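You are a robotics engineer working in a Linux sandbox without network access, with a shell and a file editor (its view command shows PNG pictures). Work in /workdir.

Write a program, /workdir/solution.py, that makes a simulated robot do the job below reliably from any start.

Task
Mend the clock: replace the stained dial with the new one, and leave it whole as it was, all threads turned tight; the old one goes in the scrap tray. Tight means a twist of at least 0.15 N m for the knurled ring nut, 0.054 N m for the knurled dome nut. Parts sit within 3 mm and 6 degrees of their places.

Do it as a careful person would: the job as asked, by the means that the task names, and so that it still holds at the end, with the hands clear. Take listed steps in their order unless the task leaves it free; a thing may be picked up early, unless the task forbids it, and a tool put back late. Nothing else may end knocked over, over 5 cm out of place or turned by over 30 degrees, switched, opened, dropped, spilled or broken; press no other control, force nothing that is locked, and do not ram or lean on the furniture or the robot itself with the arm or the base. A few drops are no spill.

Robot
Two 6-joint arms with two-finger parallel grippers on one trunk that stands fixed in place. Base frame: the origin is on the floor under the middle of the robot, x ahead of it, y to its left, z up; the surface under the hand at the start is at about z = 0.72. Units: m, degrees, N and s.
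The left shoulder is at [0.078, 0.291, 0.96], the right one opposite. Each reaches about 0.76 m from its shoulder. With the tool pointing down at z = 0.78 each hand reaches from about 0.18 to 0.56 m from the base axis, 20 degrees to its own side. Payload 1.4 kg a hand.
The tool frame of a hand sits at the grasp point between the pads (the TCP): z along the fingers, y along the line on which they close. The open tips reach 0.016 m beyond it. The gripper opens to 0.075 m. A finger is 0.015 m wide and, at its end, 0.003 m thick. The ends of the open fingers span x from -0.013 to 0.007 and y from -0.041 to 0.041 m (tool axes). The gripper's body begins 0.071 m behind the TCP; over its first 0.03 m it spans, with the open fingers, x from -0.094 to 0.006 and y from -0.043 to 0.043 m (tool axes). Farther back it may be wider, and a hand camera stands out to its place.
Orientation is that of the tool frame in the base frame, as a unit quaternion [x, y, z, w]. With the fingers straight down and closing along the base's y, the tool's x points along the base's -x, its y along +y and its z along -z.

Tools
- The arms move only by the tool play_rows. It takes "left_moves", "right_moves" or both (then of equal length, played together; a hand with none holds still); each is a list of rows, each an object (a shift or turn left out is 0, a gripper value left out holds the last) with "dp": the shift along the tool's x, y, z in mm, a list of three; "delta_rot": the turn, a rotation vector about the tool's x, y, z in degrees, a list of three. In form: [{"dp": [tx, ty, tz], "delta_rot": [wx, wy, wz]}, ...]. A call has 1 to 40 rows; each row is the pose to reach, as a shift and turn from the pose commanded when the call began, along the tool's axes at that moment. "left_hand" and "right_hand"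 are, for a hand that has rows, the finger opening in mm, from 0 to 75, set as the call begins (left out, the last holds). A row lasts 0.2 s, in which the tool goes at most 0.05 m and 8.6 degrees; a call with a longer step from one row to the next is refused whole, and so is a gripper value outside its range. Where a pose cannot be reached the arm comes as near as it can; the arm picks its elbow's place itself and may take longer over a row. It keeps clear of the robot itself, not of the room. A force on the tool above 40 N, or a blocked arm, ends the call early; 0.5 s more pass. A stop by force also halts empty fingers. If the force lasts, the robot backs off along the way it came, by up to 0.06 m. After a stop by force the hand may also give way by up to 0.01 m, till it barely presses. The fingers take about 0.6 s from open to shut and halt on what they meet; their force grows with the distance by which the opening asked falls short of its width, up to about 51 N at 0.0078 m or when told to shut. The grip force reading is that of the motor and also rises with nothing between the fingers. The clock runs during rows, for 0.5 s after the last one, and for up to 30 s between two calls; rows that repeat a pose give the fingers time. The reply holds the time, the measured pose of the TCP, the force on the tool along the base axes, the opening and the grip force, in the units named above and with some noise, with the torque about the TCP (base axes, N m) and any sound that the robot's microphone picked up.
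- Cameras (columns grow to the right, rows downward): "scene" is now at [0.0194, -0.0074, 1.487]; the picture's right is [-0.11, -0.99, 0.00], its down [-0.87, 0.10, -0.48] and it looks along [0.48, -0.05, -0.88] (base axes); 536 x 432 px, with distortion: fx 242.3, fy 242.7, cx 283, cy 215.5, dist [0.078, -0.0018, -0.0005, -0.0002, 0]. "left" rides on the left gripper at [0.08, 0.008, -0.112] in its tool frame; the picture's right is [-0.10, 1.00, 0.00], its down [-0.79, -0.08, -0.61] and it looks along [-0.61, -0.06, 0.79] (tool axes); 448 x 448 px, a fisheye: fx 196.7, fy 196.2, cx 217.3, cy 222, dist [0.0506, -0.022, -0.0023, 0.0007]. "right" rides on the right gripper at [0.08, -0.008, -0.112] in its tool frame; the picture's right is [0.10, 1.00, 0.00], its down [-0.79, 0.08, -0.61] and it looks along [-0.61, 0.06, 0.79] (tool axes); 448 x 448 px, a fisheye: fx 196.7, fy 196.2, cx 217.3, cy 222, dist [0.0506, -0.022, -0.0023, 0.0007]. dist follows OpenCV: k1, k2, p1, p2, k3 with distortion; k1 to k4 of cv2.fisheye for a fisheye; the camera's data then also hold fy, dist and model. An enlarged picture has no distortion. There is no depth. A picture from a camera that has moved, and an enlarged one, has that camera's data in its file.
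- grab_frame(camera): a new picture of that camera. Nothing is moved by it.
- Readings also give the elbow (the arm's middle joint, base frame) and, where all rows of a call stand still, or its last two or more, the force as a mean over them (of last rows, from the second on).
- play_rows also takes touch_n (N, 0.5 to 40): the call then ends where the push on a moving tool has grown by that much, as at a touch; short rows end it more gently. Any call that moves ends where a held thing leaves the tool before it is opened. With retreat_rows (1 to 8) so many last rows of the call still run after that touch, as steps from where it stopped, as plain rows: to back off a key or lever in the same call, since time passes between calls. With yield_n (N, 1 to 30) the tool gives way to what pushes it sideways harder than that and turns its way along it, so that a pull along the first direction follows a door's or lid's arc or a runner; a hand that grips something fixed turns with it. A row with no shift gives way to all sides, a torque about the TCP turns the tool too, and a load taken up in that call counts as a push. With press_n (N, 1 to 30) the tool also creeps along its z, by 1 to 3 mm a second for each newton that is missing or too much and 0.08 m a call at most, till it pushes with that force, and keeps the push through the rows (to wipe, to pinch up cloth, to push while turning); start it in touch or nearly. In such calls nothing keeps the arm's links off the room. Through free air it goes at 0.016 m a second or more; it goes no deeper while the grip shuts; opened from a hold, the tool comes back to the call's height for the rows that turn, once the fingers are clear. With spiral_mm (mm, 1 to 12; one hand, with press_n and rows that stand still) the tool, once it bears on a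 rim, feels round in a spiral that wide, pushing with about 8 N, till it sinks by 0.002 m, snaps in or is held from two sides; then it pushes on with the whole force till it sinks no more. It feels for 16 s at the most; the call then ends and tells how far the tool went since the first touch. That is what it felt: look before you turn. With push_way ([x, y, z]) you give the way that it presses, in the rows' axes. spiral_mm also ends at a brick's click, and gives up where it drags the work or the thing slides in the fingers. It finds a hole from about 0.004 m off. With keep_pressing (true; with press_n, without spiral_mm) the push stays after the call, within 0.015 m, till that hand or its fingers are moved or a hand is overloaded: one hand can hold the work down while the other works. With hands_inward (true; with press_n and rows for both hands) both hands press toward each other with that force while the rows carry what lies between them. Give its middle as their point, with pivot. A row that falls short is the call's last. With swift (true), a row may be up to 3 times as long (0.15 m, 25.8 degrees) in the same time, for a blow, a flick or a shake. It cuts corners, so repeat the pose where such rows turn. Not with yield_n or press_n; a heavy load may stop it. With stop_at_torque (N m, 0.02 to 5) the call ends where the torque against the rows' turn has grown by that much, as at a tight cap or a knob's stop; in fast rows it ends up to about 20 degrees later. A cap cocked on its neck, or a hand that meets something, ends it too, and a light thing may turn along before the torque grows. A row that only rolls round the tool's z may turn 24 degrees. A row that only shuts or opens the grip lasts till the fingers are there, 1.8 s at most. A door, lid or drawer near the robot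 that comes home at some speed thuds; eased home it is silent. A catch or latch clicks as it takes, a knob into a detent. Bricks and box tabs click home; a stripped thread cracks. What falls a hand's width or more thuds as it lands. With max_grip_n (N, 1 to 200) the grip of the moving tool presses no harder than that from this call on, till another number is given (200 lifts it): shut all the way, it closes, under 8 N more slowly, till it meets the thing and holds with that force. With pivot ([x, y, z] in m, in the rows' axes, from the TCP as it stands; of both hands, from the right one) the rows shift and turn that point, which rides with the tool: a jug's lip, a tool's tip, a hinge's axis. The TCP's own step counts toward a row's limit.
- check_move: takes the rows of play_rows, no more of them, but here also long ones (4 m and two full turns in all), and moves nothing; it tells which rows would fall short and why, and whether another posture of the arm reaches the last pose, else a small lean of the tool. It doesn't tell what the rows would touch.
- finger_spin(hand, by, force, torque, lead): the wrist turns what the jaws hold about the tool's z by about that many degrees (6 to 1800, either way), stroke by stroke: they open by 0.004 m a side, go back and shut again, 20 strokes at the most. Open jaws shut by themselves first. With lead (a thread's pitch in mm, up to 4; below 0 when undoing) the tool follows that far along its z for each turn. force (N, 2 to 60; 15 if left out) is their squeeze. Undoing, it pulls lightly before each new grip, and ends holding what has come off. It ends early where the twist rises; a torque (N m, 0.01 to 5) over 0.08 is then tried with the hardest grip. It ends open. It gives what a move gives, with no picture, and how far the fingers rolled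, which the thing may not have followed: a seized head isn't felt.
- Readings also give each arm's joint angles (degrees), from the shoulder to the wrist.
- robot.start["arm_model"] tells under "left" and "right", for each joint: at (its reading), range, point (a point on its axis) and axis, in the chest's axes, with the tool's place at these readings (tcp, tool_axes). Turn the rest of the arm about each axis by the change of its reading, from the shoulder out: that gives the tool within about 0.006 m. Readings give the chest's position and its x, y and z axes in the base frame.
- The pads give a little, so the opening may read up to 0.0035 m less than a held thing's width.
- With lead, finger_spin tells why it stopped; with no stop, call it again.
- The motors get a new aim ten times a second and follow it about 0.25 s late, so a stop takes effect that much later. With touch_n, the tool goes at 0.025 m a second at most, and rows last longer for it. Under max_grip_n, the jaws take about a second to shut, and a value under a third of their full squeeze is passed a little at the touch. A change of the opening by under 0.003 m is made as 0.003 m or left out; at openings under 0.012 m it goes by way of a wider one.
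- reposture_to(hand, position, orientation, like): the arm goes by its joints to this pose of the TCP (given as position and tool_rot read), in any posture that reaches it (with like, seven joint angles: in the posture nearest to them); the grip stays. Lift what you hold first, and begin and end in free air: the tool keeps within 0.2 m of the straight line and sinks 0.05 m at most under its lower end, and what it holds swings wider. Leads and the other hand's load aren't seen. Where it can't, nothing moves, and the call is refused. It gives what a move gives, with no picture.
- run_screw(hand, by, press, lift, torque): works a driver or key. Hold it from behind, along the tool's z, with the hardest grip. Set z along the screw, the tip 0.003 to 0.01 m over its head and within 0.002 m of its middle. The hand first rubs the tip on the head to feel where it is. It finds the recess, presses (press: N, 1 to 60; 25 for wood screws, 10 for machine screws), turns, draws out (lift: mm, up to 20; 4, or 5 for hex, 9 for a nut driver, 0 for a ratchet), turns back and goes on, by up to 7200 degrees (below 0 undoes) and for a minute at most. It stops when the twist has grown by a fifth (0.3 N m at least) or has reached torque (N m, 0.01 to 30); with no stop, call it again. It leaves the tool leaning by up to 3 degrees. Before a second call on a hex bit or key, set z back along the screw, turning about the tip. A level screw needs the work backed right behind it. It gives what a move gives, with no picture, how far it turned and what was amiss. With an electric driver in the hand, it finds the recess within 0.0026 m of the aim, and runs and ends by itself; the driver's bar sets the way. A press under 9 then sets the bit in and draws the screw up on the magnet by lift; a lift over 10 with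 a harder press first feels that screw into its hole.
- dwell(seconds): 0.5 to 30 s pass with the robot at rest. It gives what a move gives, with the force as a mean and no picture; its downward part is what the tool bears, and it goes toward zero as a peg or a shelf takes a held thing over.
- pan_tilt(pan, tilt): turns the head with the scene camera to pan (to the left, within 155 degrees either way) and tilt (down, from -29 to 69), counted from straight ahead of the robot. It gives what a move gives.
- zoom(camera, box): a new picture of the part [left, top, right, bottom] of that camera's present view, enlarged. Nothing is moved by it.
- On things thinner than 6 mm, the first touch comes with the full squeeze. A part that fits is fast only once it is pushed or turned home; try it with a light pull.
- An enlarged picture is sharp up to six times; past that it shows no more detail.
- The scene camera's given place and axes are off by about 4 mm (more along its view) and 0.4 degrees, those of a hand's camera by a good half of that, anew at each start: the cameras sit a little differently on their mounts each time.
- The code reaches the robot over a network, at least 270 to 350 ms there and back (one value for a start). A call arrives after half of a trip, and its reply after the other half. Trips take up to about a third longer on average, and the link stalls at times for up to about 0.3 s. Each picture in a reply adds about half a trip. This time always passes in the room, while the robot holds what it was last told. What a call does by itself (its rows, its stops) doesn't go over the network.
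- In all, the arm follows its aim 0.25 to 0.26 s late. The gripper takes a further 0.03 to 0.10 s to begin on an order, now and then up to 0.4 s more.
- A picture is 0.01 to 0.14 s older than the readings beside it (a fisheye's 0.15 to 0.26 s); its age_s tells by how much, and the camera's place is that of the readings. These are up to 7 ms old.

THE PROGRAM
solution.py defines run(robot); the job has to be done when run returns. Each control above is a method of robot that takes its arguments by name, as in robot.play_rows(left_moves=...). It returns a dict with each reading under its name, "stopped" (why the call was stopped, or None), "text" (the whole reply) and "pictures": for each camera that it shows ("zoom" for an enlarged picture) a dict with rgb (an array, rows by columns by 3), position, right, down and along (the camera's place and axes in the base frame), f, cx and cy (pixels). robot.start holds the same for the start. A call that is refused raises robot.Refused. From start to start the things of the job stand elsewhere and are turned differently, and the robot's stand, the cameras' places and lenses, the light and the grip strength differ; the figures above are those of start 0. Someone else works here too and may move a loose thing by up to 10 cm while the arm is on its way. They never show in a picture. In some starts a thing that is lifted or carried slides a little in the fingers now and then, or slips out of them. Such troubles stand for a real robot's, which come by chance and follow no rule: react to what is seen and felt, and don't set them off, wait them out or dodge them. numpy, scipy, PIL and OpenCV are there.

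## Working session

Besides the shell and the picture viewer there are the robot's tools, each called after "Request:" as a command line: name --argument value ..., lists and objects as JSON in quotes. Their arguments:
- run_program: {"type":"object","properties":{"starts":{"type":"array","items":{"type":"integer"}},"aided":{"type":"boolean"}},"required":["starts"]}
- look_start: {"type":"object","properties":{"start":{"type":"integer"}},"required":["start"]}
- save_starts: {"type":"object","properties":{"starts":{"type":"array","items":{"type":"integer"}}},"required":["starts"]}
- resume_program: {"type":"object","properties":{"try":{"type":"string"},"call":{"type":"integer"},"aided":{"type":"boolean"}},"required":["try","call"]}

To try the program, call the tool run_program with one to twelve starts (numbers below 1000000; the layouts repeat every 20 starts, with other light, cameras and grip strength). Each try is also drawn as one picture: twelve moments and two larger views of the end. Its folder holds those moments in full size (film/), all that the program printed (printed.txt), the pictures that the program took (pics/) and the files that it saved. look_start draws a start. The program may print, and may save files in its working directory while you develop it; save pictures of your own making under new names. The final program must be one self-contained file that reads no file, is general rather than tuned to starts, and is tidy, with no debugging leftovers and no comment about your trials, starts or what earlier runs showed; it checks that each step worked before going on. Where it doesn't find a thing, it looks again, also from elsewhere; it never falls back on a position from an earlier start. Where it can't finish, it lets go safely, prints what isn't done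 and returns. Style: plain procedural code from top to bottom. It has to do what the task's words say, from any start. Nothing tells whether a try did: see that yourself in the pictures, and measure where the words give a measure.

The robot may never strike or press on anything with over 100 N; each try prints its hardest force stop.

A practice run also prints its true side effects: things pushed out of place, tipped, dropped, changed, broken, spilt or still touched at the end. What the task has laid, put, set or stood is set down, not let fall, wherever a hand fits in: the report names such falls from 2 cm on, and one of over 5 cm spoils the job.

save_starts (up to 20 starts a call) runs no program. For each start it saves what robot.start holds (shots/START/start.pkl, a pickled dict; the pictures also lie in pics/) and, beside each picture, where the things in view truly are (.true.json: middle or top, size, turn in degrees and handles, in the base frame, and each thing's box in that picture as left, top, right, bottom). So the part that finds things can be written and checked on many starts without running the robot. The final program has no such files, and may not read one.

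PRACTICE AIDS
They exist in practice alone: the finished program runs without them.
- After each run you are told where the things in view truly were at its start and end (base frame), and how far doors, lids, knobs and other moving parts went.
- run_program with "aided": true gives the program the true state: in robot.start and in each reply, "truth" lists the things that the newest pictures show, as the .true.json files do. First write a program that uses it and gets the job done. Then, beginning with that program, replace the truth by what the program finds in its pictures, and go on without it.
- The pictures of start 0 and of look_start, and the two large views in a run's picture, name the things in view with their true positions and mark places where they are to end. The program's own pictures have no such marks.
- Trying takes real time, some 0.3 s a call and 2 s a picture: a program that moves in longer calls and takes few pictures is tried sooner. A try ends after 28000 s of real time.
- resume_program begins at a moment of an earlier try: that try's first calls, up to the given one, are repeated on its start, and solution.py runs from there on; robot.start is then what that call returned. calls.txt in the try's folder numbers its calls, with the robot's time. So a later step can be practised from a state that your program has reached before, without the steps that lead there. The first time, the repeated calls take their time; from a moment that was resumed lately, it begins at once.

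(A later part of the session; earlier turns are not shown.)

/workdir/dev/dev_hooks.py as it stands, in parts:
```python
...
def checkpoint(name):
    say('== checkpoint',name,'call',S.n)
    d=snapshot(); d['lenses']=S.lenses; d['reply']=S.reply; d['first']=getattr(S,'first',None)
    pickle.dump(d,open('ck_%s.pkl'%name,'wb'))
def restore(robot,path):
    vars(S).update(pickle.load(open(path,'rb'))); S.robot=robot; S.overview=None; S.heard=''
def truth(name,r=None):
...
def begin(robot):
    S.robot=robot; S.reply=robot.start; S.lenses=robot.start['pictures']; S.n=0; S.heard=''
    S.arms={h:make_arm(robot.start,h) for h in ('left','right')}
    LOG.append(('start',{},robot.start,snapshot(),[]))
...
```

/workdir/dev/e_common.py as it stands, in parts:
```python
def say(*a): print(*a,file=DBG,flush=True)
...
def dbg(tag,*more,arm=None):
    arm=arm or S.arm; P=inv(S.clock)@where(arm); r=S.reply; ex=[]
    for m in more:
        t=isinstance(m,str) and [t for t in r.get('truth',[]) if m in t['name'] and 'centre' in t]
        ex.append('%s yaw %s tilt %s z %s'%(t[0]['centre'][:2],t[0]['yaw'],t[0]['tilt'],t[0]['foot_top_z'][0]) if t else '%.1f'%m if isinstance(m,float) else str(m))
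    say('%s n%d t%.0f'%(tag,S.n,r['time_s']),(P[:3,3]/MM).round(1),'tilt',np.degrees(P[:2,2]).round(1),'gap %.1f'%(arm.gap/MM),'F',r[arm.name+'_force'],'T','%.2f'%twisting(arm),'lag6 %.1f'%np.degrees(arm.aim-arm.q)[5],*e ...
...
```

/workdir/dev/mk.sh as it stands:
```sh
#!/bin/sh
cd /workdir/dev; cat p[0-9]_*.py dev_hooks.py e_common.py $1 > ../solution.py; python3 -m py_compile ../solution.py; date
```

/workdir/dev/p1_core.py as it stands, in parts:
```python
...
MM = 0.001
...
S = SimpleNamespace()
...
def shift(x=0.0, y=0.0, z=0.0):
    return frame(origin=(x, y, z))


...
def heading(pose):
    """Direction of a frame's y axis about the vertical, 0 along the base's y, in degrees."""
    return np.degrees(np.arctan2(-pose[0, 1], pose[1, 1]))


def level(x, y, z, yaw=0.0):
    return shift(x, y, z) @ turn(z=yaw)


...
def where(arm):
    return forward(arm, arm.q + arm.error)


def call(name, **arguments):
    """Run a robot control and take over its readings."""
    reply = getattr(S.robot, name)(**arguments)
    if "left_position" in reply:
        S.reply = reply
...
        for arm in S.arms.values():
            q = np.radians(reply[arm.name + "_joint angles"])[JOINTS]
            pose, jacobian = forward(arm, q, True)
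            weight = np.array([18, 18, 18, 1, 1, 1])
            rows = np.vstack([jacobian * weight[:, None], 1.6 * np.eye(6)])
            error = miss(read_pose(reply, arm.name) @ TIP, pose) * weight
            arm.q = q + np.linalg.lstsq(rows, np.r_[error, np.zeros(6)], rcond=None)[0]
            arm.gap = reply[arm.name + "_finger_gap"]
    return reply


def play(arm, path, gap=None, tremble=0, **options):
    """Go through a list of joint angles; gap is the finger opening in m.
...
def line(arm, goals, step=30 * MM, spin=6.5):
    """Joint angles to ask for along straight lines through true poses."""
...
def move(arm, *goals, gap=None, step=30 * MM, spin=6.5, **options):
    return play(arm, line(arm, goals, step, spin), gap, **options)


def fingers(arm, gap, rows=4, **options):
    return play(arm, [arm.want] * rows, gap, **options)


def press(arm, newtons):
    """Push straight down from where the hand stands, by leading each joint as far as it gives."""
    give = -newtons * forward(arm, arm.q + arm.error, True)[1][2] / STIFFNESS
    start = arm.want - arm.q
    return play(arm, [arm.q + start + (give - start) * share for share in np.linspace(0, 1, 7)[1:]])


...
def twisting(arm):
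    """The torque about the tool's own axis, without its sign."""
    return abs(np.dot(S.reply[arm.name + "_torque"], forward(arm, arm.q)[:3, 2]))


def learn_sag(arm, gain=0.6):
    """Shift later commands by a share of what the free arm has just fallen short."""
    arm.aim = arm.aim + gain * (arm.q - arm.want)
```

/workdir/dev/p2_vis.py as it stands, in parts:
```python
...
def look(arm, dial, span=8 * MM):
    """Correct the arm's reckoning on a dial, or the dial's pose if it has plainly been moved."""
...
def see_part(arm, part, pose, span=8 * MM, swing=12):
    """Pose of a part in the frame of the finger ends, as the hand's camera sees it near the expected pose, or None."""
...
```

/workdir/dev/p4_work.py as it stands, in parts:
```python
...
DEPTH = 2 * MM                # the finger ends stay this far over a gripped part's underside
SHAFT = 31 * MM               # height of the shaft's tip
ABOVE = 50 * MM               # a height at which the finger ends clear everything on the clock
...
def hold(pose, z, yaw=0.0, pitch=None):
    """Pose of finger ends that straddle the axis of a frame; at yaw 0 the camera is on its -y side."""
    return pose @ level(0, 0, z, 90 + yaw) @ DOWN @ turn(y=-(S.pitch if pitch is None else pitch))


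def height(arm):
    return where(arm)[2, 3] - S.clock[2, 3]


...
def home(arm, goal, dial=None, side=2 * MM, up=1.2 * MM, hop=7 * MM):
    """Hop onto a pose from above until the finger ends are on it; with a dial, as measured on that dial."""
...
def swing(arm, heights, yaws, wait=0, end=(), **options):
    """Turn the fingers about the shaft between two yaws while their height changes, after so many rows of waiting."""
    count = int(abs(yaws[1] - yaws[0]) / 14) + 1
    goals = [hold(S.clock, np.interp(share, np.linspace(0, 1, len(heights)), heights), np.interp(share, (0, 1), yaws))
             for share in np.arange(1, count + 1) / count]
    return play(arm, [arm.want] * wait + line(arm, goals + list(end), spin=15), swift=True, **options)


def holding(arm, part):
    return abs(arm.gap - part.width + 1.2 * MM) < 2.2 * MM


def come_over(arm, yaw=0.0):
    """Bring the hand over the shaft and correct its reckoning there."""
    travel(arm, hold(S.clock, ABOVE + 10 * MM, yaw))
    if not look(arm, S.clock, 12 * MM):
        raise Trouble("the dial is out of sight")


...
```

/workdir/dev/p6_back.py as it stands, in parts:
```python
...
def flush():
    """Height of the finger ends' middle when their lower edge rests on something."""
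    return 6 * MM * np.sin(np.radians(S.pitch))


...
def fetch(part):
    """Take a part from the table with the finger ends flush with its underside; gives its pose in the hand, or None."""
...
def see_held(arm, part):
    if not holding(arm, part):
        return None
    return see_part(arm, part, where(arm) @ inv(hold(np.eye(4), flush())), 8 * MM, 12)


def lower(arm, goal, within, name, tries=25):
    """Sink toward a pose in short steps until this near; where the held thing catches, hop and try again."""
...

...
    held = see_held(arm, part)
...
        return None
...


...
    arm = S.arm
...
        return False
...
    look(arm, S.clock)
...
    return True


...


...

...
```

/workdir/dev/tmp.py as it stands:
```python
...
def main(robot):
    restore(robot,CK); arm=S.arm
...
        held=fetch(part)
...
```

```bash
cd /workdir/dev; python3 - <<'EOF'
s=open('p1_core.py').read()
s=s.replace('''    if "left_position" in reply:
        S.reply = reply
''','''    if "left_position" in reply:
        S.reply = reply
        S.heard += "".join(row for row in reply["text"].splitlines() if row.startswith("heard"))
''')
open('p1_core.py','w').write(s)
s=open('dev_hooks.py').read()
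s=s.replace("S.robot=robot; S.overview=None","S.robot=robot; S.overview=None; S.heard=''").replace("S.n=0\n","S.n=0; S.heard=''\n")
open('dev_hooks.py','w').write(s)
s=open('p6_back.py').read()
s+='''

def put_on(arm, part, z, yaw):
    """Bring the held part over the shaft and down it to this height; gives the hand's pose there, or None."""
    come_over(arm, yaw)
    held = see_held(arm, part)
    if held is None:
        return None
    goal = S.clock @ level(0, 0, z, yaw) @ inv(held)
    home(arm, shift(z=SHAFT + 4 * MM - z) @ goal, S.clock, side=1.3 * MM, up=2 * MM)
    return goal if lower(arm, goal, 2.5 * MM if part.blade else 1 * MM, part.name) else None


def push_on(part):
    """Slide the held hand down its pipe, pointing at 12, and press it home."""
    arm = S.arm
    S.heard = ""
    goal = put_on(arm, part, part.seat, 0)
    if goal is None:
        return False
    for force in range(8, 35, 5):
        if "snap" not in S.heard:
            press(arm, force)
            dbg('press', force, part.name)
    move(arm, goal, step=4 * MM)
    fingers(arm, part.width + 10 * MM)
    move(arm, hold(S.clock, ABOVE - 10 * MM), step=6 * MM)
    look(arm, S.clock)
    seen = see_part(arm, part, S.clock @ shift(z=part.seat))
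    dbg('pushed', part.name)
    return True


def turn_in(arm, z, yaws, **options):
    """Turn the fingers slowly about the shaft, and stand still a moment so that the torque reads steadily."""
    count = int(abs(yaws[1] - yaws[0]) / 6.5) + 1
    path = line(arm, [hold(S.clock, z, yaw) for yaw in np.linspace(*yaws, count + 1)[1:]], spin=7)
    return play(arm, path + path[-1:] * 3, **options)


def yaw_of(arm):
    return S.span[0] + (heading(inv(S.clock) @ where(arm)) - 90 - S.span[0] + 60) % 360 - 60


def tighten(arm, part, z, idle):
    """Turn on in small steps with the hardest grip until the twist is well over what is asked."""
    fingers(arm, 0, 3, max_grip_n=200)
    yaw, firm = yaw_of(arm), 0
    for step in range(20):
        if yaw - 3 < S.span[0] or not holding(arm, part):
            break
        turn_in(arm, z, (yaw, yaw - 3))
        yaw -= 3
        dbg('tighten', yaw, part.name)
        twist_ = twisting(arm) - idle
        firm = firm + 1 if twist_ > 1.3 * part.tight + 0.015 else 0
        if firm > 1 and twist_ > 1.6 * part.tight + 0.015 or firm > 4:
            return True
    return False


def screw_on(part):
    """Start the held nut on its thread, run it down stroke by stroke and tighten it."""
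    arm, (first, last) = S.arm, S.span
    wide, z = part.width + 8 * MM, part.seat + 6 * part.lead
    for _ in range(4):
        if put_on(arm, part, z, last) is None:
            return False
        turn_in(arm, z + flush() - 3 * MM, (last, first))
        before = height(arm)
        dbg('started', part.name)
        move(arm, hold(S.clock, z + flush() + 8 * MM, first), step=3 * MM)
        dbg('tug', before / MM, part.name)
        if height(arm) < before + 5 * MM:
            break
        move(arm, hold(S.clock, ABOVE, first), step=5 * MM)
    else:
        return False
    move(arm, hold(S.clock, z + flush(), first), step=4 * MM)
    idle = [0.06]
    for stroke in range(25):
        z = max(z - part.lead * (last - yaw_of(arm)) / 360, part.seat)
        swing(arm, (z + DEPTH + 5 * MM,), (yaw_of(arm), last), wait=3, end=[hold(S.clock, z + DEPTH + rise * MM, last) for rise in (3, 0)], gap=wide)
        learn_sag(arm, 0.3)
        home(arm, hold(S.clock, z + DEPTH, last), S.clock if stroke % 3 == 0 else None, up=1.5 * MM)
        fingers(arm, 0, 5, max_grip_n=30)
        reply = turn_in(arm, z + DEPTH - 1 * MM, (last, first), stop_at_torque=0.03 + 0.3 * part.tight)
        dbg('stroke', stroke, yaw_of(arm), part.name)
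        if not reply["stopped"]:
            idle.append(twisting(arm))
        elif tighten(arm, part, z + DEPTH, np.median(idle)):
            fingers(arm, wide)
            move(arm, hold(S.clock, ABOVE, yaw_of(arm)), step=6 * MM)
            dbg('tight', np.median(idle), part.name)
            return True
    return False
'''
open('p6_back.py','w').write(s)
EOF
cat > e18.py <<'EOF'
def main(robot):
    restore(robot,CK); arm=S.arm
    for part in S.parts[2::-1]:
        checkpoint('on_'+part.name.split()[0])
        held=fetch(part)
        say(part.name,(screw_on if part.lead else push_on)(part))
EOF
(echo "CK='/workdir/runs/024_start2/ck_ring_on.pkl'"; cat e18.py) > tmp.py; ./mk.sh tmp.py; tail -3 ../runs/024_start2/calls.txt | cut -c1-150; grep -n "^292\|^ *292" ../runs/024_start2/calls.txt | cut -c1-150
```

```text
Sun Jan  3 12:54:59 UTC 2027
322 759.6 s play_rows
323 761.6 s play_rows
324 762.0 s zoom
292:292 711.3 s play_rows
```

```bash
cd /workdir/dev; ls; cat p1_core.py
```

```text
D0.npy
a1.py
a10.py
a11.py
a12.py
a2.py
a3.py
a4.py
a5.py
a6.py
a7.py
a8.py
a9.py
base0.py
base1.py
dev_hooks.py
e1.py
e10.py
e11.py
e12.py
e13.py
e14.py
e15.py
e16.py
e17.py
e18.py
e2.py
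e3.py
e4.py
e5.py
e6.py
e7.py
e8.py
e9.py
e_common.py
kin0.py
lay.py
mk.sh
mon.py
mont.py
off.py
old_core.py
p1_core.py
p2_vis.py
p3_scene.py
p4_work.py
p5_dial.py
p6_back.py
t_hold.py
t_plan.py
tmp.py
tr.py
vis0.py
vis1.py
"""Mend the onyx clock: swap the stained dial for the new one and put nuts and hands back."""
from types import SimpleNamespace

import cv2
import numpy as np
from numpy.linalg import inv, norm
from scipy.optimize import least_squares
from scipy.spatial.transform import Rotation
from scipy.special import erf

MM = 0.001
TABLE = 0.72
SLAB = 30 * MM                # height of the case's top over the table
PLATE = 3 * MM                # height of a dial's face over what it lies on
JOINTS = [0, 1, 3, 4, 5, 6]                                  # the moving ones of the seven read
FRICTION = np.radians([0.2, 0.8, 0.55, 0.42, 0.27, 0.45])    # how far a moving joint trails its command
STIFFNESS = np.array([80, 80, 80, 10, 10, 10])               # of the joints, N m per radian
SHAKE = np.radians([0.45, 1.2, -1.0, -0.8, 0.45, 0.55])      # a tremble that keeps each joint from sticking

S = SimpleNamespace()


class Trouble(Exception):
    """A step can't be finished."""


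# ---------------------------------------------------------------- frames

def frame(rotation=np.eye(3), origin=(0, 0, 0)):
    pose = np.eye(4)
    pose[:3, :3], pose[:3, 3] = rotation, origin
    return pose


def shift(x=0.0, y=0.0, z=0.0):
    return frame(origin=(x, y, z))


def turn(x=0.0, y=0.0, z=0.0):
    """Rotation by a rotation vector in degrees."""
    return frame(Rotation.from_rotvec([x, y, z], degrees=True).as_matrix())


def twist(six):
    return frame(cv2.Rodrigues(np.array(six[:3], float))[0], six[3:6])


def apply(pose, points):
    return np.asarray(points, float) @ pose[:3, :3].T + pose[:3, 3]


def rotvec(matrix):
    return Rotation.from_matrix(matrix[:3, :3]).as_rotvec()


def wrap(degrees):
    return (degrees + 180) % 360 - 180


def heading(pose):
    """Direction of a frame's y axis about the vertical, 0 along the base's y, in degrees."""
    return np.degrees(np.arctan2(-pose[0, 1], pose[1, 1]))


def level(x, y, z, yaw=0.0):
    return shift(x, y, z) @ turn(z=yaw)


def raised(pose, z):
    return shift(z=z - pose[2, 3]) @ pose


def blend(a, b, share):
    rotation = cv2.Rodrigues(rotvec(b[:3, :3] @ a[:3, :3].T) * share)[0] @ a[:3, :3]
    return frame(rotation, a[:3, 3] + (b[:3, 3] - a[:3, 3]) * share)


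DOWN = frame(np.diag([-1.0, 1.0, -1.0]))      # fingers down, camera on the -x side
TIP = shift(1 * MM, 0, 16 * MM)               # middle of the fingers' flat ends, in the tool frame
BULK = MM * np.array([(x, side * y, z) for side in (1, -1) for x, y, z in        # outline of a hand, from TIP
                      ((0, 16, 0), (-20, 26, -32), (6, 26, -32), (-95, 43, -87), (6, 43, -87),
                       (98, 25, -125), (70, 25, -105), (-95, 43, -160))])


# ---------------------------------------------------------------- arms

def read_pose(reply, hand):
    return frame(Rotation.from_quat(reply[hand + "_tool_rot"]).as_matrix(), reply[hand + "_position"])


def camera_pose(picture):
    axes = np.array([picture["right"], picture["down"], picture["along"]]).T
    return frame(Rotation.from_matrix(axes).as_matrix(), picture["position"])


def make_arm(start, hand):
    """Kinematics and running state of one arm. All its poses are those of the finger ends."""
    model = start["arm_model"][hand]
    chest = np.array(start["chest position"])
    axes = np.array(model["axis"])[JOINTS]
    tool = frame(Rotation.from_matrix(np.array(model["tool_axes"]).T).as_matrix(), chest + model["tcp"])
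    arm = SimpleNamespace(name=hand, zero=np.radians(model["at"])[JOINTS], rest=tool @ TIP,
                          limits=np.radians(model["range"])[JOINTS],
                          points=chest + np.array(model["point"])[JOINTS],
                          axes=axes / norm(axes, axis=1)[:, None])
    arm.q = arm.zero.copy()           # joint angles as read
    arm.want = arm.zero.copy()        # joint angles as asked for
    arm.lean = np.zeros(6)            # share of each joint's friction that its command makes up for
    arm.aim = arm.zero.copy()         # joint angles as commanded
    arm.error = np.zeros(6)           # true joint angles less those read
    arm.eye = inv(arm.rest) @ camera_pose(start["pictures"][hand])
    arm.gap = start[hand + "_finger_gap"]
    return arm


def forward(arm, q, with_jacobian=False):
    pose, axes, points = np.eye(4), [], []
    for axis, point, angle in zip(arm.axes, arm.points, q - arm.zero):
        axes.append(pose[:3, :3] @ axis)
        points.append(apply(pose, point))
        rotation = cv2.Rodrigues(axis * angle)[0]
        pose = pose @ frame(rotation, point - rotation @ point)
    pose = pose @ arm.rest
    if with_jacobian:
        return pose, np.vstack([np.cross(axes, pose[:3, 3] - np.array(points)).T, np.array(axes).T])
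    return pose


def miss(goal, pose):
    return np.r_[goal[:3, 3] - pose[:3, 3], cv2.Rodrigues(goal[:3, :3] @ pose[:3, :3].T)[0].ravel()]


def inverse(arm, goal, seed):
    """Joint angles near the seed that give the goal, or None."""
    q = seed.copy()
    for _ in range(30):
        pose, jacobian = forward(arm, q, True)
        error = miss(goal, pose)
        if np.abs(error).max() < 2e-5:
            return q
        step = np.linalg.solve(jacobian.T @ jacobian + 1e-6 * np.eye(6), jacobian.T @ error)
        q += step * min(1.0, 0.5 / np.abs(step).max())
    return None


def slack(arm, q):
    """Degrees left to the nearest joint limit."""
    return np.degrees(np.minimum(q - arm.limits[:, 0], arm.limits[:, 1] - q).min())


def where(arm):
    return forward(arm, arm.q + arm.error)


def call(name, **arguments):
    """Run a robot control and take over its readings."""
    reply = getattr(S.robot, name)(**arguments)
    if "left_position" in reply:
        S.reply = reply
        S.heard += "".join(row for row in reply["text"].splitlines() if row.startswith("heard"))
        for arm in S.arms.values():
            q = np.radians(reply[arm.name + "_joint angles"])[JOINTS]
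            pose, jacobian = forward(arm, q, True)
            weight = np.array([18, 18, 18, 1, 1, 1])
            rows = np.vstack([jacobian * weight[:, None], 1.6 * np.eye(6)])
            error = miss(read_pose(reply, arm.name) @ TIP, pose) * weight
            arm.q = q + np.linalg.lstsq(rows, np.r_[error, np.zeros(6)], rcond=None)[0]
            arm.gap = reply[arm.name + "_finger_gap"]
    return reply


def play(arm, path, gap=None, tremble=0, **options):
    """Go through a list of joint angles; gap is the finger opening in m.

    The commands lead the joints by their friction. A fading tremble of so many rows at the end
    leaves each joint in the middle of its friction band instead.
    """
    if min(slack(arm, q) for q in path) < 1.5:
        raise Trouble("a pose is beyond the %s arm's reach" % arm.name)
    if gap is not None:
        options[arm.name + "_hand"] = float(np.clip(gap / MM, 0, 75))
    aims = []
    for q in path:
        arm.lean = np.clip(arm.lean + (q - arm.want) / np.radians(0.15), -1, 1)
        arm.want = q
        aims.append(q + arm.lean * FRICTION)
    if tremble:
        aims += [q + SHAKE * size * (-1) ** i for i, size in enumerate(np.linspace(1.9, 0.4, tremble))] + [q]
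        arm.lean = np.zeros(6)
    for first in range(0, len(aims), 40):
        origin = inv(forward(arm, arm.aim) @ inv(TIP))
        steps = [origin @ forward(arm, q) @ inv(TIP) for q in aims[first:first + 40]]
        options[arm.name + "_moves"] = [{"dp": (step[:3, 3] / MM).tolist(),
                                         "delta_rot": np.degrees(rotvec(step)).tolist()} for step in steps]
        reply = call("play_rows", **options)
        arm.aim = aims[first:first + 40][-1].copy()
        if reply["stopped"] or "out of reach" in reply["text"] or "press_n" in options:
            arm.aim, arm.want, arm.lean = arm.q.copy(), arm.q.copy(), np.zeros(6)
            break
    return reply


def line(arm, goals, step=30 * MM, spin=6.5):
    """Joint angles to ask for along straight lines through true poses."""
    q = arm.want + arm.error
    pose, path = forward(arm, q), []
    for goal in goals:
        error = miss(goal, pose)
        count = int(max(1, np.ceil(norm(error[:3]) / step), np.ceil(np.degrees(norm(error[3:])) / spin)))
        for i in range(count):
            q = inverse(arm, blend(pose, goal, (i + 1) / count), q)
            if q is None:
                raise Trouble("a pose is beyond the %s arm's reach" % arm.name)
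            path.append(q - arm.error)
        pose = goal
    return path


def move(arm, *goals, gap=None, step=30 * MM, spin=6.5, **options):
    return play(arm, line(arm, goals, step, spin), gap, **options)


def fingers(arm, gap, rows=4, **options):
    return play(arm, [arm.want] * rows, gap, **options)


def press(arm, newtons):
    """Push straight down from where the hand stands, by leading each joint as far as it gives."""
    give = -newtons * forward(arm, arm.q + arm.error, True)[1][2] / STIFFNESS
    start = arm.want - arm.q
    return play(arm, [arm.q + start + (give - start) * share for share in np.linspace(0, 1, 7)[1:]])


def posture(arm, goal):
    """Joint angles as read for a true pose, with room to spare at the limits, or None."""
    bulk = apply(goal, BULK)
    out = apply(goal, (0, 0, -0.2))[:2] - arm.points[0][:2]
    if norm(out) > 0.6 or ((bulk[:, 0] < 0.19) & (bulk[:, 2] < 0.885)).any():       # too far, or in the robot's stand
        return None
    q = np.radians([0.0, 50, 80, 55, 90, 0])
    q[0] = np.arctan2(out[1], out[0]) * arm.axes[0][2]
    pose, jacobian = forward(arm, q, True)
    q[5] = miss(goal, pose)[3:] @ jacobian[3:, 5]
    q = inverse(arm, goal, q) if slack(arm, q) > -20 else None
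    if q is None:
        return None
    q = np.radians(wrap(np.degrees(q))) - arm.error
    return q if slack(arm, q) > 5 and q[2] + arm.error[2] > np.radians(24) else None


def travel(arm, goal, gap=None, pace=1.0, load=np.eye(4), **options):
    """Go to a pose by the joints, never lower than the lower end of the way; a load, given in the hand, stays level."""
    last = posture(arm, goal)
    if last is None:
        raise Trouble("a pose is beyond the %s arm's reach" % arm.name)
    first = arm.want
    ends = [forward(arm, q + arm.error) @ load for q in (first, last)]
    floor = min(end[2, 3] for end in ends)
    size = max(norm(ends[0][:3, 3] - ends[1][:3, 3]) / 0.03, np.degrees(np.abs(last - first).max()) / 9)
    path = []
    for share in np.linspace(0, 1, int(size / pace) + 4)[1:-1]:
        q = first + (last - first) * (1 - np.cos(share * np.pi)) / 2 + arm.error
        pose = forward(arm, q) @ load
        if pose[2, 2] > 0:
            pose = level(*pose[:3, 3], heading(pose))
        better = inverse(arm, raised(pose, max(floor, pose[2, 3])) @ inv(load), q)
        path.append((q if better is None or slack(arm, better - arm.error) < 2 else better) - arm.error)
    return play(arm, path + [last], gap, swift=True, **options)


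def rest(arm):
    """Put the hand beside the robot, where it hides nothing."""
    side = np.sign(arm.points[0][1])
    goal = level(0.25, side * 0.40, 0.89, side * 25) @ DOWN
    if norm(miss(goal, where(arm))[:3]) > 0.04:
        travel(arm, goal, gap=75 * MM)


def make_way(arm):
    for other in S.arms.values():
        if other is not arm:
            rest(other)


def twisting(arm):
    """The torque about the tool's own axis, without its sign."""
    return abs(np.dot(S.reply[arm.name + "_torque"], forward(arm, arm.q)[:3, 2]))


def learn_sag(arm, gain=0.6):
    """Shift later commands by a share of what the free arm has just fallen short."""
    arm.aim = arm.aim + gain * (arm.q - arm.want)
```

```bash
cd /workdir/dev; cat p2_vis.py
```

```text
# ---------------------------------------------------------------- pictures

def project(picture, points):
    """Pixels of points given in the camera's frame."""
    points = np.atleast_2d(points)
    model = picture.get("model")
    if model == "fisheye":
        radius = norm(points[:, :2], axis=1) + 1e-12
        angle = np.arctan2(radius, points[:, 2])
        flat = points[:, :2] * (angle * np.polyval([*picture["dist"][::-1], 1], angle ** 2) / radius)[:, None]
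    else:
        flat = points[:, :2] / np.maximum(points[:, 2:], 1e-3)
    if model == "radial":
        k1, k2, p1, p2, k3 = picture["dist"]
        u, v = flat.T
        r2 = u * u + v * v
        gain = np.polyval([k3, k2, k1, 1], r2)
        flat = np.c_[u * gain + 2 * p1 * u * v + p2 * (r2 + 2 * u * u),
                     v * gain + p1 * (r2 + 2 * v * v) + 2 * p2 * u * v]
    return flat * [picture["f"], picture.get("fy", picture["f"])] + [picture["cx"], picture["cy"]]


def sample(picture, pose, points, image=None):
    """The picture's values at a grid of points, given in a frame whose pose in the camera is known."""
    pixels = project(picture, apply(pose, points.reshape(-1, 3))).astype(np.float32)
    pixels = np.clip(pixels, -9, 9999).reshape(points.shape[:-1] + (2,))
    return cv2.remap(picture["rgb"] if image is None else image, pixels[..., 0], pixels[..., 1],
                     cv2.INTER_CUBIC, borderMode=cv2.BORDER_REPLICATE)


def grid(half, cell, z=0.0):
    """A square of points around the origin, x to the right and y up."""
    count = int(round(half / cell))
    steps = np.arange(-count, count + 1) * cell
    x, y = np.meshgrid(steps, -steps)
    return np.dstack([x, y, np.full_like(x, z)])


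def ring(radius, z=0.0, count=24):
    angle = np.arange(count) * 2 * np.pi / count
    return np.c_[radius * np.cos(angle), radius * np.sin(angle), np.full(count, z)]


def zoom(camera, points):
    """An enlarged picture that holds these points of the camera's frame, or None if they are out of view."""
    whole = S.lenses[camera]
    size = np.array(whole["rgb"].shape[1::-1])
    pixels = project(whole, points)
    middle = (pixels.min(0) + pixels.max(0)) / 2
    half = np.maximum(np.ptp(pixels, axis=0) / 2, size / 16)
    low, high = np.maximum(middle - half, 0), np.minimum(middle + half, size)
    if (high - low).min() < 20:
        return None
    try:
        return call("zoom", camera=camera, box=[int(round(v)) for v in (*low, *high)])["pictures"]["zoom"]
    except S.robot.Refused:
        return None


# ---------------------------------------------------------------- the dial's pose from its print
# A dial's frame lies in the middle of its face, with y toward the 12 and z out of the face.

def ink(grey, size):
    """How much darker than their surroundings thin marks are."""
    grey = grey.astype(np.float32)
    ground = cv2.morphologyEx(grey, cv2.MORPH_CLOSE, cv2.getStructuringElement(cv2.MORPH_ELLIPSE, (size, size)))
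    return (ground - grey) / (ground + 20)


def draw_face():
    """Ticks, numerals and pin hole, at 0.5 mm a pixel."""
    face = np.zeros((1001, 1001), np.uint8)
    for minute in range(60):
        out = np.array([np.sin(minute * np.pi / 30), -np.cos(minute * np.pi / 30)])
        inner, width = (418, 7.5) if minute % 5 == 0 else (440, 2.5)
        side = np.array([out[1], -out[0]]) * width
        corners = 500 + np.array([out * inner + side, out * 470 + side, out * 470 - side, out * inner - side])
        cv2.fillConvexPoly(face, np.round(corners).astype(np.int32), 255)
        numeral = str(minute // 5 or 12) if minute % 5 == 0 else ""
        for i, digit in enumerate(numeral):
            x, y = 500 + out * 341 + [(i - (len(numeral) - 1) / 2) * 60 - 33, 36]
            cv2.putText(face, digit, (int(x), int(y)), cv2.FONT_HERSHEY_SIMPLEX, 3.3, 255, 13)
    cv2.circle(face, (500, 720), 32, 160, -1)
    return cv2.resize(face, (201, 201), interpolation=cv2.INTER_AREA).astype(np.float32) / 255


FACE = draw_face()


def match_face(picture, pose, span, yaws, scales):
    """Search the print around a guess of the dial's pose in the camera; gives the best pose and its score."""
    cell = 0.5 * MM
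    red = cv2.GaussianBlur(picture["rgb"][..., 0], (0, 0), max(0.3, 0.4 * cell * picture["f"] / norm(pose[:3, 3])))
    view = cv2.GaussianBlur(ink(sample(picture, pose, grid(0.05 + span, cell), red), 9), (0, 0), 1.6)
    face = cv2.GaussianBlur(FACE, (0, 0), 1.6)
    radius = norm(grid(0.05, cell), axis=2)
    best = (-1.0, 0, 1, (0, 0))
    for scale in scales:
        mask = ((radius > 0.017 * scale) & (radius < 0.0485 * scale)).astype(np.float32)
        spread = cv2.matchTemplate(view * view, mask, cv2.TM_CCORR)
        spread -= cv2.matchTemplate(view, mask, cv2.TM_CCORR) ** 2 / mask.sum()
        spread = np.sqrt(np.maximum(spread, 0) + 0.5)
        for yaw in yaws:
            pattern = cv2.warpAffine(face, cv2.getRotationMatrix2D((100, 100), float(yaw), scale), (201, 201))
            pattern = (pattern - (pattern * mask).sum() / mask.sum()) * mask
            _, score, _, at = cv2.minMaxLoc(cv2.matchTemplate(view, pattern / norm(pattern), cv2.TM_CCORR) / spread)
            best = max(best, (score, yaw, scale, at))
    score, yaw, scale, at = best
    middle = (view.shape[0] - 201) / 2
    pose = pose @ level((at[0] - middle) * cell, (middle - at[1]) * cell, 0, yaw)
    pose[:3, 3] /= scale
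    return pose, score


def peak(scores):
    """Height of the highest inner peak and its offset from the middle, to a fraction of a cell."""
    _, top, _, (x, y) = cv2.minMaxLoc(scores)
    if not (0 < x < scores.shape[1] - 1 and 0 < y < scores.shape[0] - 1):
        return 0.0, 0.0, 0.0
    dx, dy = (0.5 * (a - c) / (a - 2 * b + c - 1e-9) for a, b, c in (scores[y, x - 1:x + 2], scores[y - 1:y + 2, x]))
    return top, x + dx - (scores.shape[1] - 1) / 2, y + dy - (scores.shape[0] - 1) / 2


def fit_ticks(picture, guess, stiffness=3.0):
    """Refine a dial's pose in the camera on its ticks; gives the pose and how many ticks agree with it."""
    middle, cell, minute = 44.5 * MM, 0.15 * MM, np.pi / 30
    blur = 1.414 * max(0.25 * MM, 0.8 * norm(guess[:3, 3]) / picture["f"])

    def bar(at, low, high):
        return 0.5 * (erf((at - low * MM) / blur) - erf((at - high * MM) / blur))

    along, across = np.arange(-75, 76) * minute / 30 * middle, middle + np.arange(-26, 27) * cell
    group = np.outer(bar(across, 41.8, 47), bar(along, -0.75, 0.75))
    for k in (-2, -1, 1, 2):
        group += np.outer(bar(across, 44, 47), bar(along - k * minute * middle, -0.25, 0.25))
    group = group.astype(np.float32)
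    angles, radii = np.arange(-120, 1921) * minute / 30, middle + np.arange(-46, 47) * cell
    band = np.dstack([np.outer(radii, np.sin(angles)), np.outer(radii, np.cos(angles)), np.zeros((93, 2041))])
    red, pose = picture["rgb"][..., 0].astype(np.float32), guess
    for wide, high, single, tolerance in ((20, 18, False, 1.5), (14, 10, False, 0.7), (7, 6, True, 0.3), (5, 5, True, 0.3)):
        strip = ink(cv2.GaussianBlur(sample(picture, pose, band, red), (0, 0), 1.0), 21)
        model, seen, weight = [], [], []
        for k in range(1, 60) if single else range(5, 60, 5):
            pattern = group if not single else group[:, 62:89] if k % 5 == 0 else group[:, 92:119]
            column, reach = (k + 4) * 30, pattern.shape[1] // 2 + wide
            window = strip[20 - high:73 + high, column - reach:column + reach + 1]
            score, dx, dy = peak(cv2.matchTemplate(window, pattern, cv2.TM_CCOEFF_NORMED))
            if score > (0.72 if single else 0.5):
                angle, radius = (k + dx / 30) * minute, middle + dy * cell
                model.append([middle * np.sin(k * minute), middle * np.cos(k * minute), 0])
                seen.append([radius * np.sin(angle), radius * np.cos(angle), 0])
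                weight.append([1.0 if k % 5 == 0 else 0.6])
        if len(model) < 4:
            return guess, 0
        pixels = project(picture, apply(pose, seen))

        def residuals(six):
            trial = pose @ twist(six)
            return np.r_[((project(picture, apply(trial, model)) - pixels) * weight).ravel(),
                         miss(trial, guess)[3:] * stiffness]

        fit = least_squares(residuals, np.zeros(6), loss="cauchy", f_scale=tolerance, x_scale=[20, 20, 20, 1, 1, 1])
        pose = pose @ twist(fit.x)
    return pose, int((norm(fit.fun[:-3].reshape(-1, 2), axis=1) < 0.6).sum())


def track_dial(picture, guess, span):
    wide = span > 10 * MM
    pose, score = match_face(picture, guess, span, range(-9, 10, 3) if wide else (-3, 0, 3),
                             (0.94, 0.97, 1, 1.03, 1.06) if wide else (0.98, 1, 1.02))
    return fit_ticks(picture, pose) if score > 0.3 else (guess, 0)


def see_dial(arm, dial, span=8 * MM):
    """Pose of a dial in the frame of the finger ends, as the hand's camera sees it near the expected place."""
    for reach in (span, 35 * MM):
        guess = inv(where(arm) @ arm.eye) @ dial
        picture = zoom(arm.name, apply(guess, ring(48 * MM + 0.7 * reach)))
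        if picture is not None:
            pose, ticks = track_dial(picture, guess, reach)
            if ticks >= 15:
                S.picture = picture
                return arm.eye @ pose
    return None


def trust(arm, pose):
    """Take this as the true pose of the finger ends."""
    q = inverse(arm, pose, arm.q + arm.error)
    if q is not None:
        arm.error = q - arm.q


def look(arm, dial, span=8 * MM):
    """Correct the arm's reckoning on a dial, or the dial's pose if it has plainly been moved."""
    seen = see_dial(arm, dial, span)
    if seen is None:
        return False
    found = where(arm) @ seen
    say('   look n%d' % S.n, (inv(dial) @ found)[:3, 3] / MM, np.degrees(rotvec(inv(dial) @ found)))
    if arm.error.any() and norm(found[:2, 3] - dial[:2, 3]) > 15 * MM:
        dial[:] = level(*found[:2, 3], dial[2, 3], heading(found))
    trust(arm, dial @ inv(seen))
    return True


def find_finger_end(arm, picture, side):
    """Where the inner front corner of an open finger's end appears in the plane of the ends, or None."""
    cell, half = 0.1 * MM, 18 * MM
    corner = np.array([6 * MM, side * arm.gap / 2, 0])
    points = grid(half, cell)[..., [1, 0, 2]] * [1, side, 1]       # front at the top, inner face at the left
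    light = np.log(sample(picture, inv(arm.eye) @ shift(*corner), points).max(axis=2) + np.float32(10))
    light = cv2.GaussianBlur(light, (0, 0), 1.5)
    darker_x, darker_y = (np.clip(-cv2.Sobel(light, cv2.CV_32F, *axis), -0.5, 0.5) for axis in ((1, 0), (0, 1)))
    slope = 0.305 + (arm.gap / 2 + 3 * MM - side * arm.eye[1, 3]) / (73 * MM)
    edges = [(darker_x, [(row, 0) for row in range(12, 80, 2)]),
             (darker_y, [(0, column) for column in range(14, 27, 2)]),
             ((darker_y * slope - darker_x) / np.hypot(1, slope),
              [(row, int(round(28 + row * slope))) for row in range(10, 60, 2)])]
    inner, front, outer = (np.mean([image[100 + r:261 + r, 100 + c:261 + c] for r, c in spots], axis=0)
                           for image, spots in edges)
    score, dx, dy = peak(np.cbrt(np.maximum(inner, 0) * np.maximum(front, 0) * np.maximum(cv2.dilate(outer, np.ones((5, 5))), 0)))
    return corner + [-dy * cell, side * dx * cell, 0] if score > 0.12 else None


def see_finger_end(arm, side):
    picture = zoom(arm.name, apply(inv(arm.eye) @ shift(3 * MM, side * arm.gap / 2), ring(12 * MM)))
    return None if picture is None else find_finger_end(arm, picture, side)


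def calibrate_eye(arm):
    """Find where the hand's camera truly sits, from the ends of the wide open fingers."""
    corners = [see_finger_end(arm, side) for side in (1, -1)]
    if corners[0] is None or corners[1] is None:
        return False
    scale = norm(corners[0] - corners[1]) / arm.gap
    camera = arm.eye[:3, 3]
    front = camera + (np.mean(corners, axis=0) - camera) / scale
    correction = [6 * MM, 0, 0] - front
    if norm(correction) > 9 * MM:
        return False
    arm.eye = shift(*correction) @ arm.eye
    return True


# ---------------------------------------------------------------- nuts and hands from their outlines
# A part's frame lies in the middle of its underside, with z up and y along a hand's blade.

def make_part(name, seat, rims, bore, blade=(), lead=0.0, tight=0.0):
    """Sizes in mm: rims are (radius, height) from the bottom up, a blade is (half width, length) from the hub out."""
    edge = [(side * x, y, 1.0) for side in (1, -1) for x, y in blade[::side]]
    return SimpleNamespace(name=name, seat=seat * MM, rims=np.array(rims) * MM, bore=bore * MM, edge=np.array(edge) * MM,
                           width=2 * rims[0][0] * MM, height=rims[-1][1] * MM, blade=blade[-1][1] * MM if blade else 0.0,
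                           lead=lead * MM, tight=tight, pose=None)


def make_parts():
    """The loose parts in the order in which they come off."""
    return [make_part("dome nut", 25, [(6.9, 0), (6.9, 7.5), (4.1, 12)], 0, lead=0.7, tight=0.054),
            make_part("minute hand", 17, [(6.3, 0), (6.3, 8)], 2.7, [(2.2, 0), (3.4, 32), (0, 45)]),
            make_part("hour hand", 8, [(7.7, 0), (7.7, 8)], 3.9, [(2.8, 0), (4.6, 22), (0, 31)]),
            make_part("ring nut", 0, [(12, 0), (12, 7)], 5.6, lead=1.0, tight=0.15)]


def goldness(rgb):
    return (np.minimum(rgb[..., 0], rgb[..., 1]) - rgb[..., 2]) / (rgb.mean(axis=-1) + 20)


def tone(part, rgb):
    """A picture in which the part is brighter than what lies around it."""
    rgb = rgb.astype(np.float32)
    if part.blade:
        return -np.log(rgb.max(axis=-1) + 12)
    return np.log((rgb[..., 0] + 12) / (rgb[..., 2] + 12))


def slopes(image, blur):
    image = cv2.GaussianBlur(image, (0, 0), blur)
    return np.dstack([cv2.Sobel(image, cv2.CV_32F, *axis) for axis in ((1, 0), (0, 1))]) * np.float32(blur * 0.313)


def outline(part, eye, yaw, cell):
    """The part's shadow on the plane of its underside, as a lamp in the eye's place would cast it."""
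    half = int(round((max(part.blade, part.width / 2 + part.height) + 3 * MM) / cell))

    def cast(points):
        flat = eye[:2] + (points[:, :2] - eye[:2]) * eye[2] / (eye[2] - points[:, 2:])
        return np.round((flat * [1, -1] / cell + half) * 16).astype(np.int32)

    def filled(corners):
        return cv2.fillPoly(np.zeros((2 * half + 1, 2 * half + 1), np.uint8), [corners], 255, cv2.LINE_AA, 4)

    mask = filled(cv2.convexHull(cast(np.vstack([ring(*rim, 40) for rim in part.rims]))))
    if part.blade:
        mask = np.maximum(mask, filled(cast(apply(turn(z=yaw), part.edge))))
    if part.bore:
        mask = np.minimum(mask, 255 - np.minimum(*(filled(cast(ring(part.bore, z, 40))) for z in (0, part.height))))
    return mask.astype(np.float32) / 255


def match_part(picture, part, pose, span, yaws, cell):
    """Search a part's outline around a guess of its pose in the camera; gives the best pose and a score up to 1."""
    blur = max(1.3, 0.8 * norm(pose[:3, 3]) / picture["f"] / cell)
    patterns = [slopes(outline(part, inv(pose)[:3, 3], yaw, cell), blur) for yaw in yaws]
    half = (len(patterns[0]) // 2 + round(span / cell)) * cell
    edges = slopes(tone(part, sample(picture, pose, grid(half, cell))), blur)
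    edges /= norm(edges, axis=2, keepdims=True) + 0.2
    found = [peak(cv2.matchTemplate(edges, pattern, cv2.TM_CCORR) / norm(pattern, axis=2).sum()) for pattern in patterns]
    best = int(np.argmax([score for score, _, _ in found]))
    score, dx, dy = found[best]
    return pose @ level(dx * cell, -dy * cell, 0, yaws[best]), score


def fit_part(picture, part, pose, span, swing):
    """Find a part within this distance and so many degrees of a guess, first roughly and then finely."""
    pose, _ = match_part(picture, part, pose, span, np.arange(-swing, swing + 1, 3) if part.blade else [0], 0.6 * MM)
    return match_part(picture, part, pose, 2 * MM, np.arange(-3, 3.1, 0.5) if part.blade else [0], 0.2 * MM)


def see_part(arm, part, pose, span=8 * MM, swing=12):
    """Pose of a part in the frame of the finger ends, as the hand's camera sees it near the expected pose, or None."""
    guess = inv(where(arm) @ arm.eye) @ pose
    around = [ring(part.width / 2 + span + 4 * MM, z) + (0, y, 0) for z, y in ((0, 0), (part.height, 0), (0, part.blade))]
    picture = zoom(arm.name, apply(guess, np.vstack(around)))
    if picture is None:
        return None
    found, score = fit_part(picture, part, guess, span, swing)
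    say('   see', part.name, 'n%d %.2f' % (S.n, score), (inv(guess) @ found)[:2, 3] / MM, '%.1f' % heading(inv(guess) @ found))
    return arm.eye @ found if score > 0.3 else None
```

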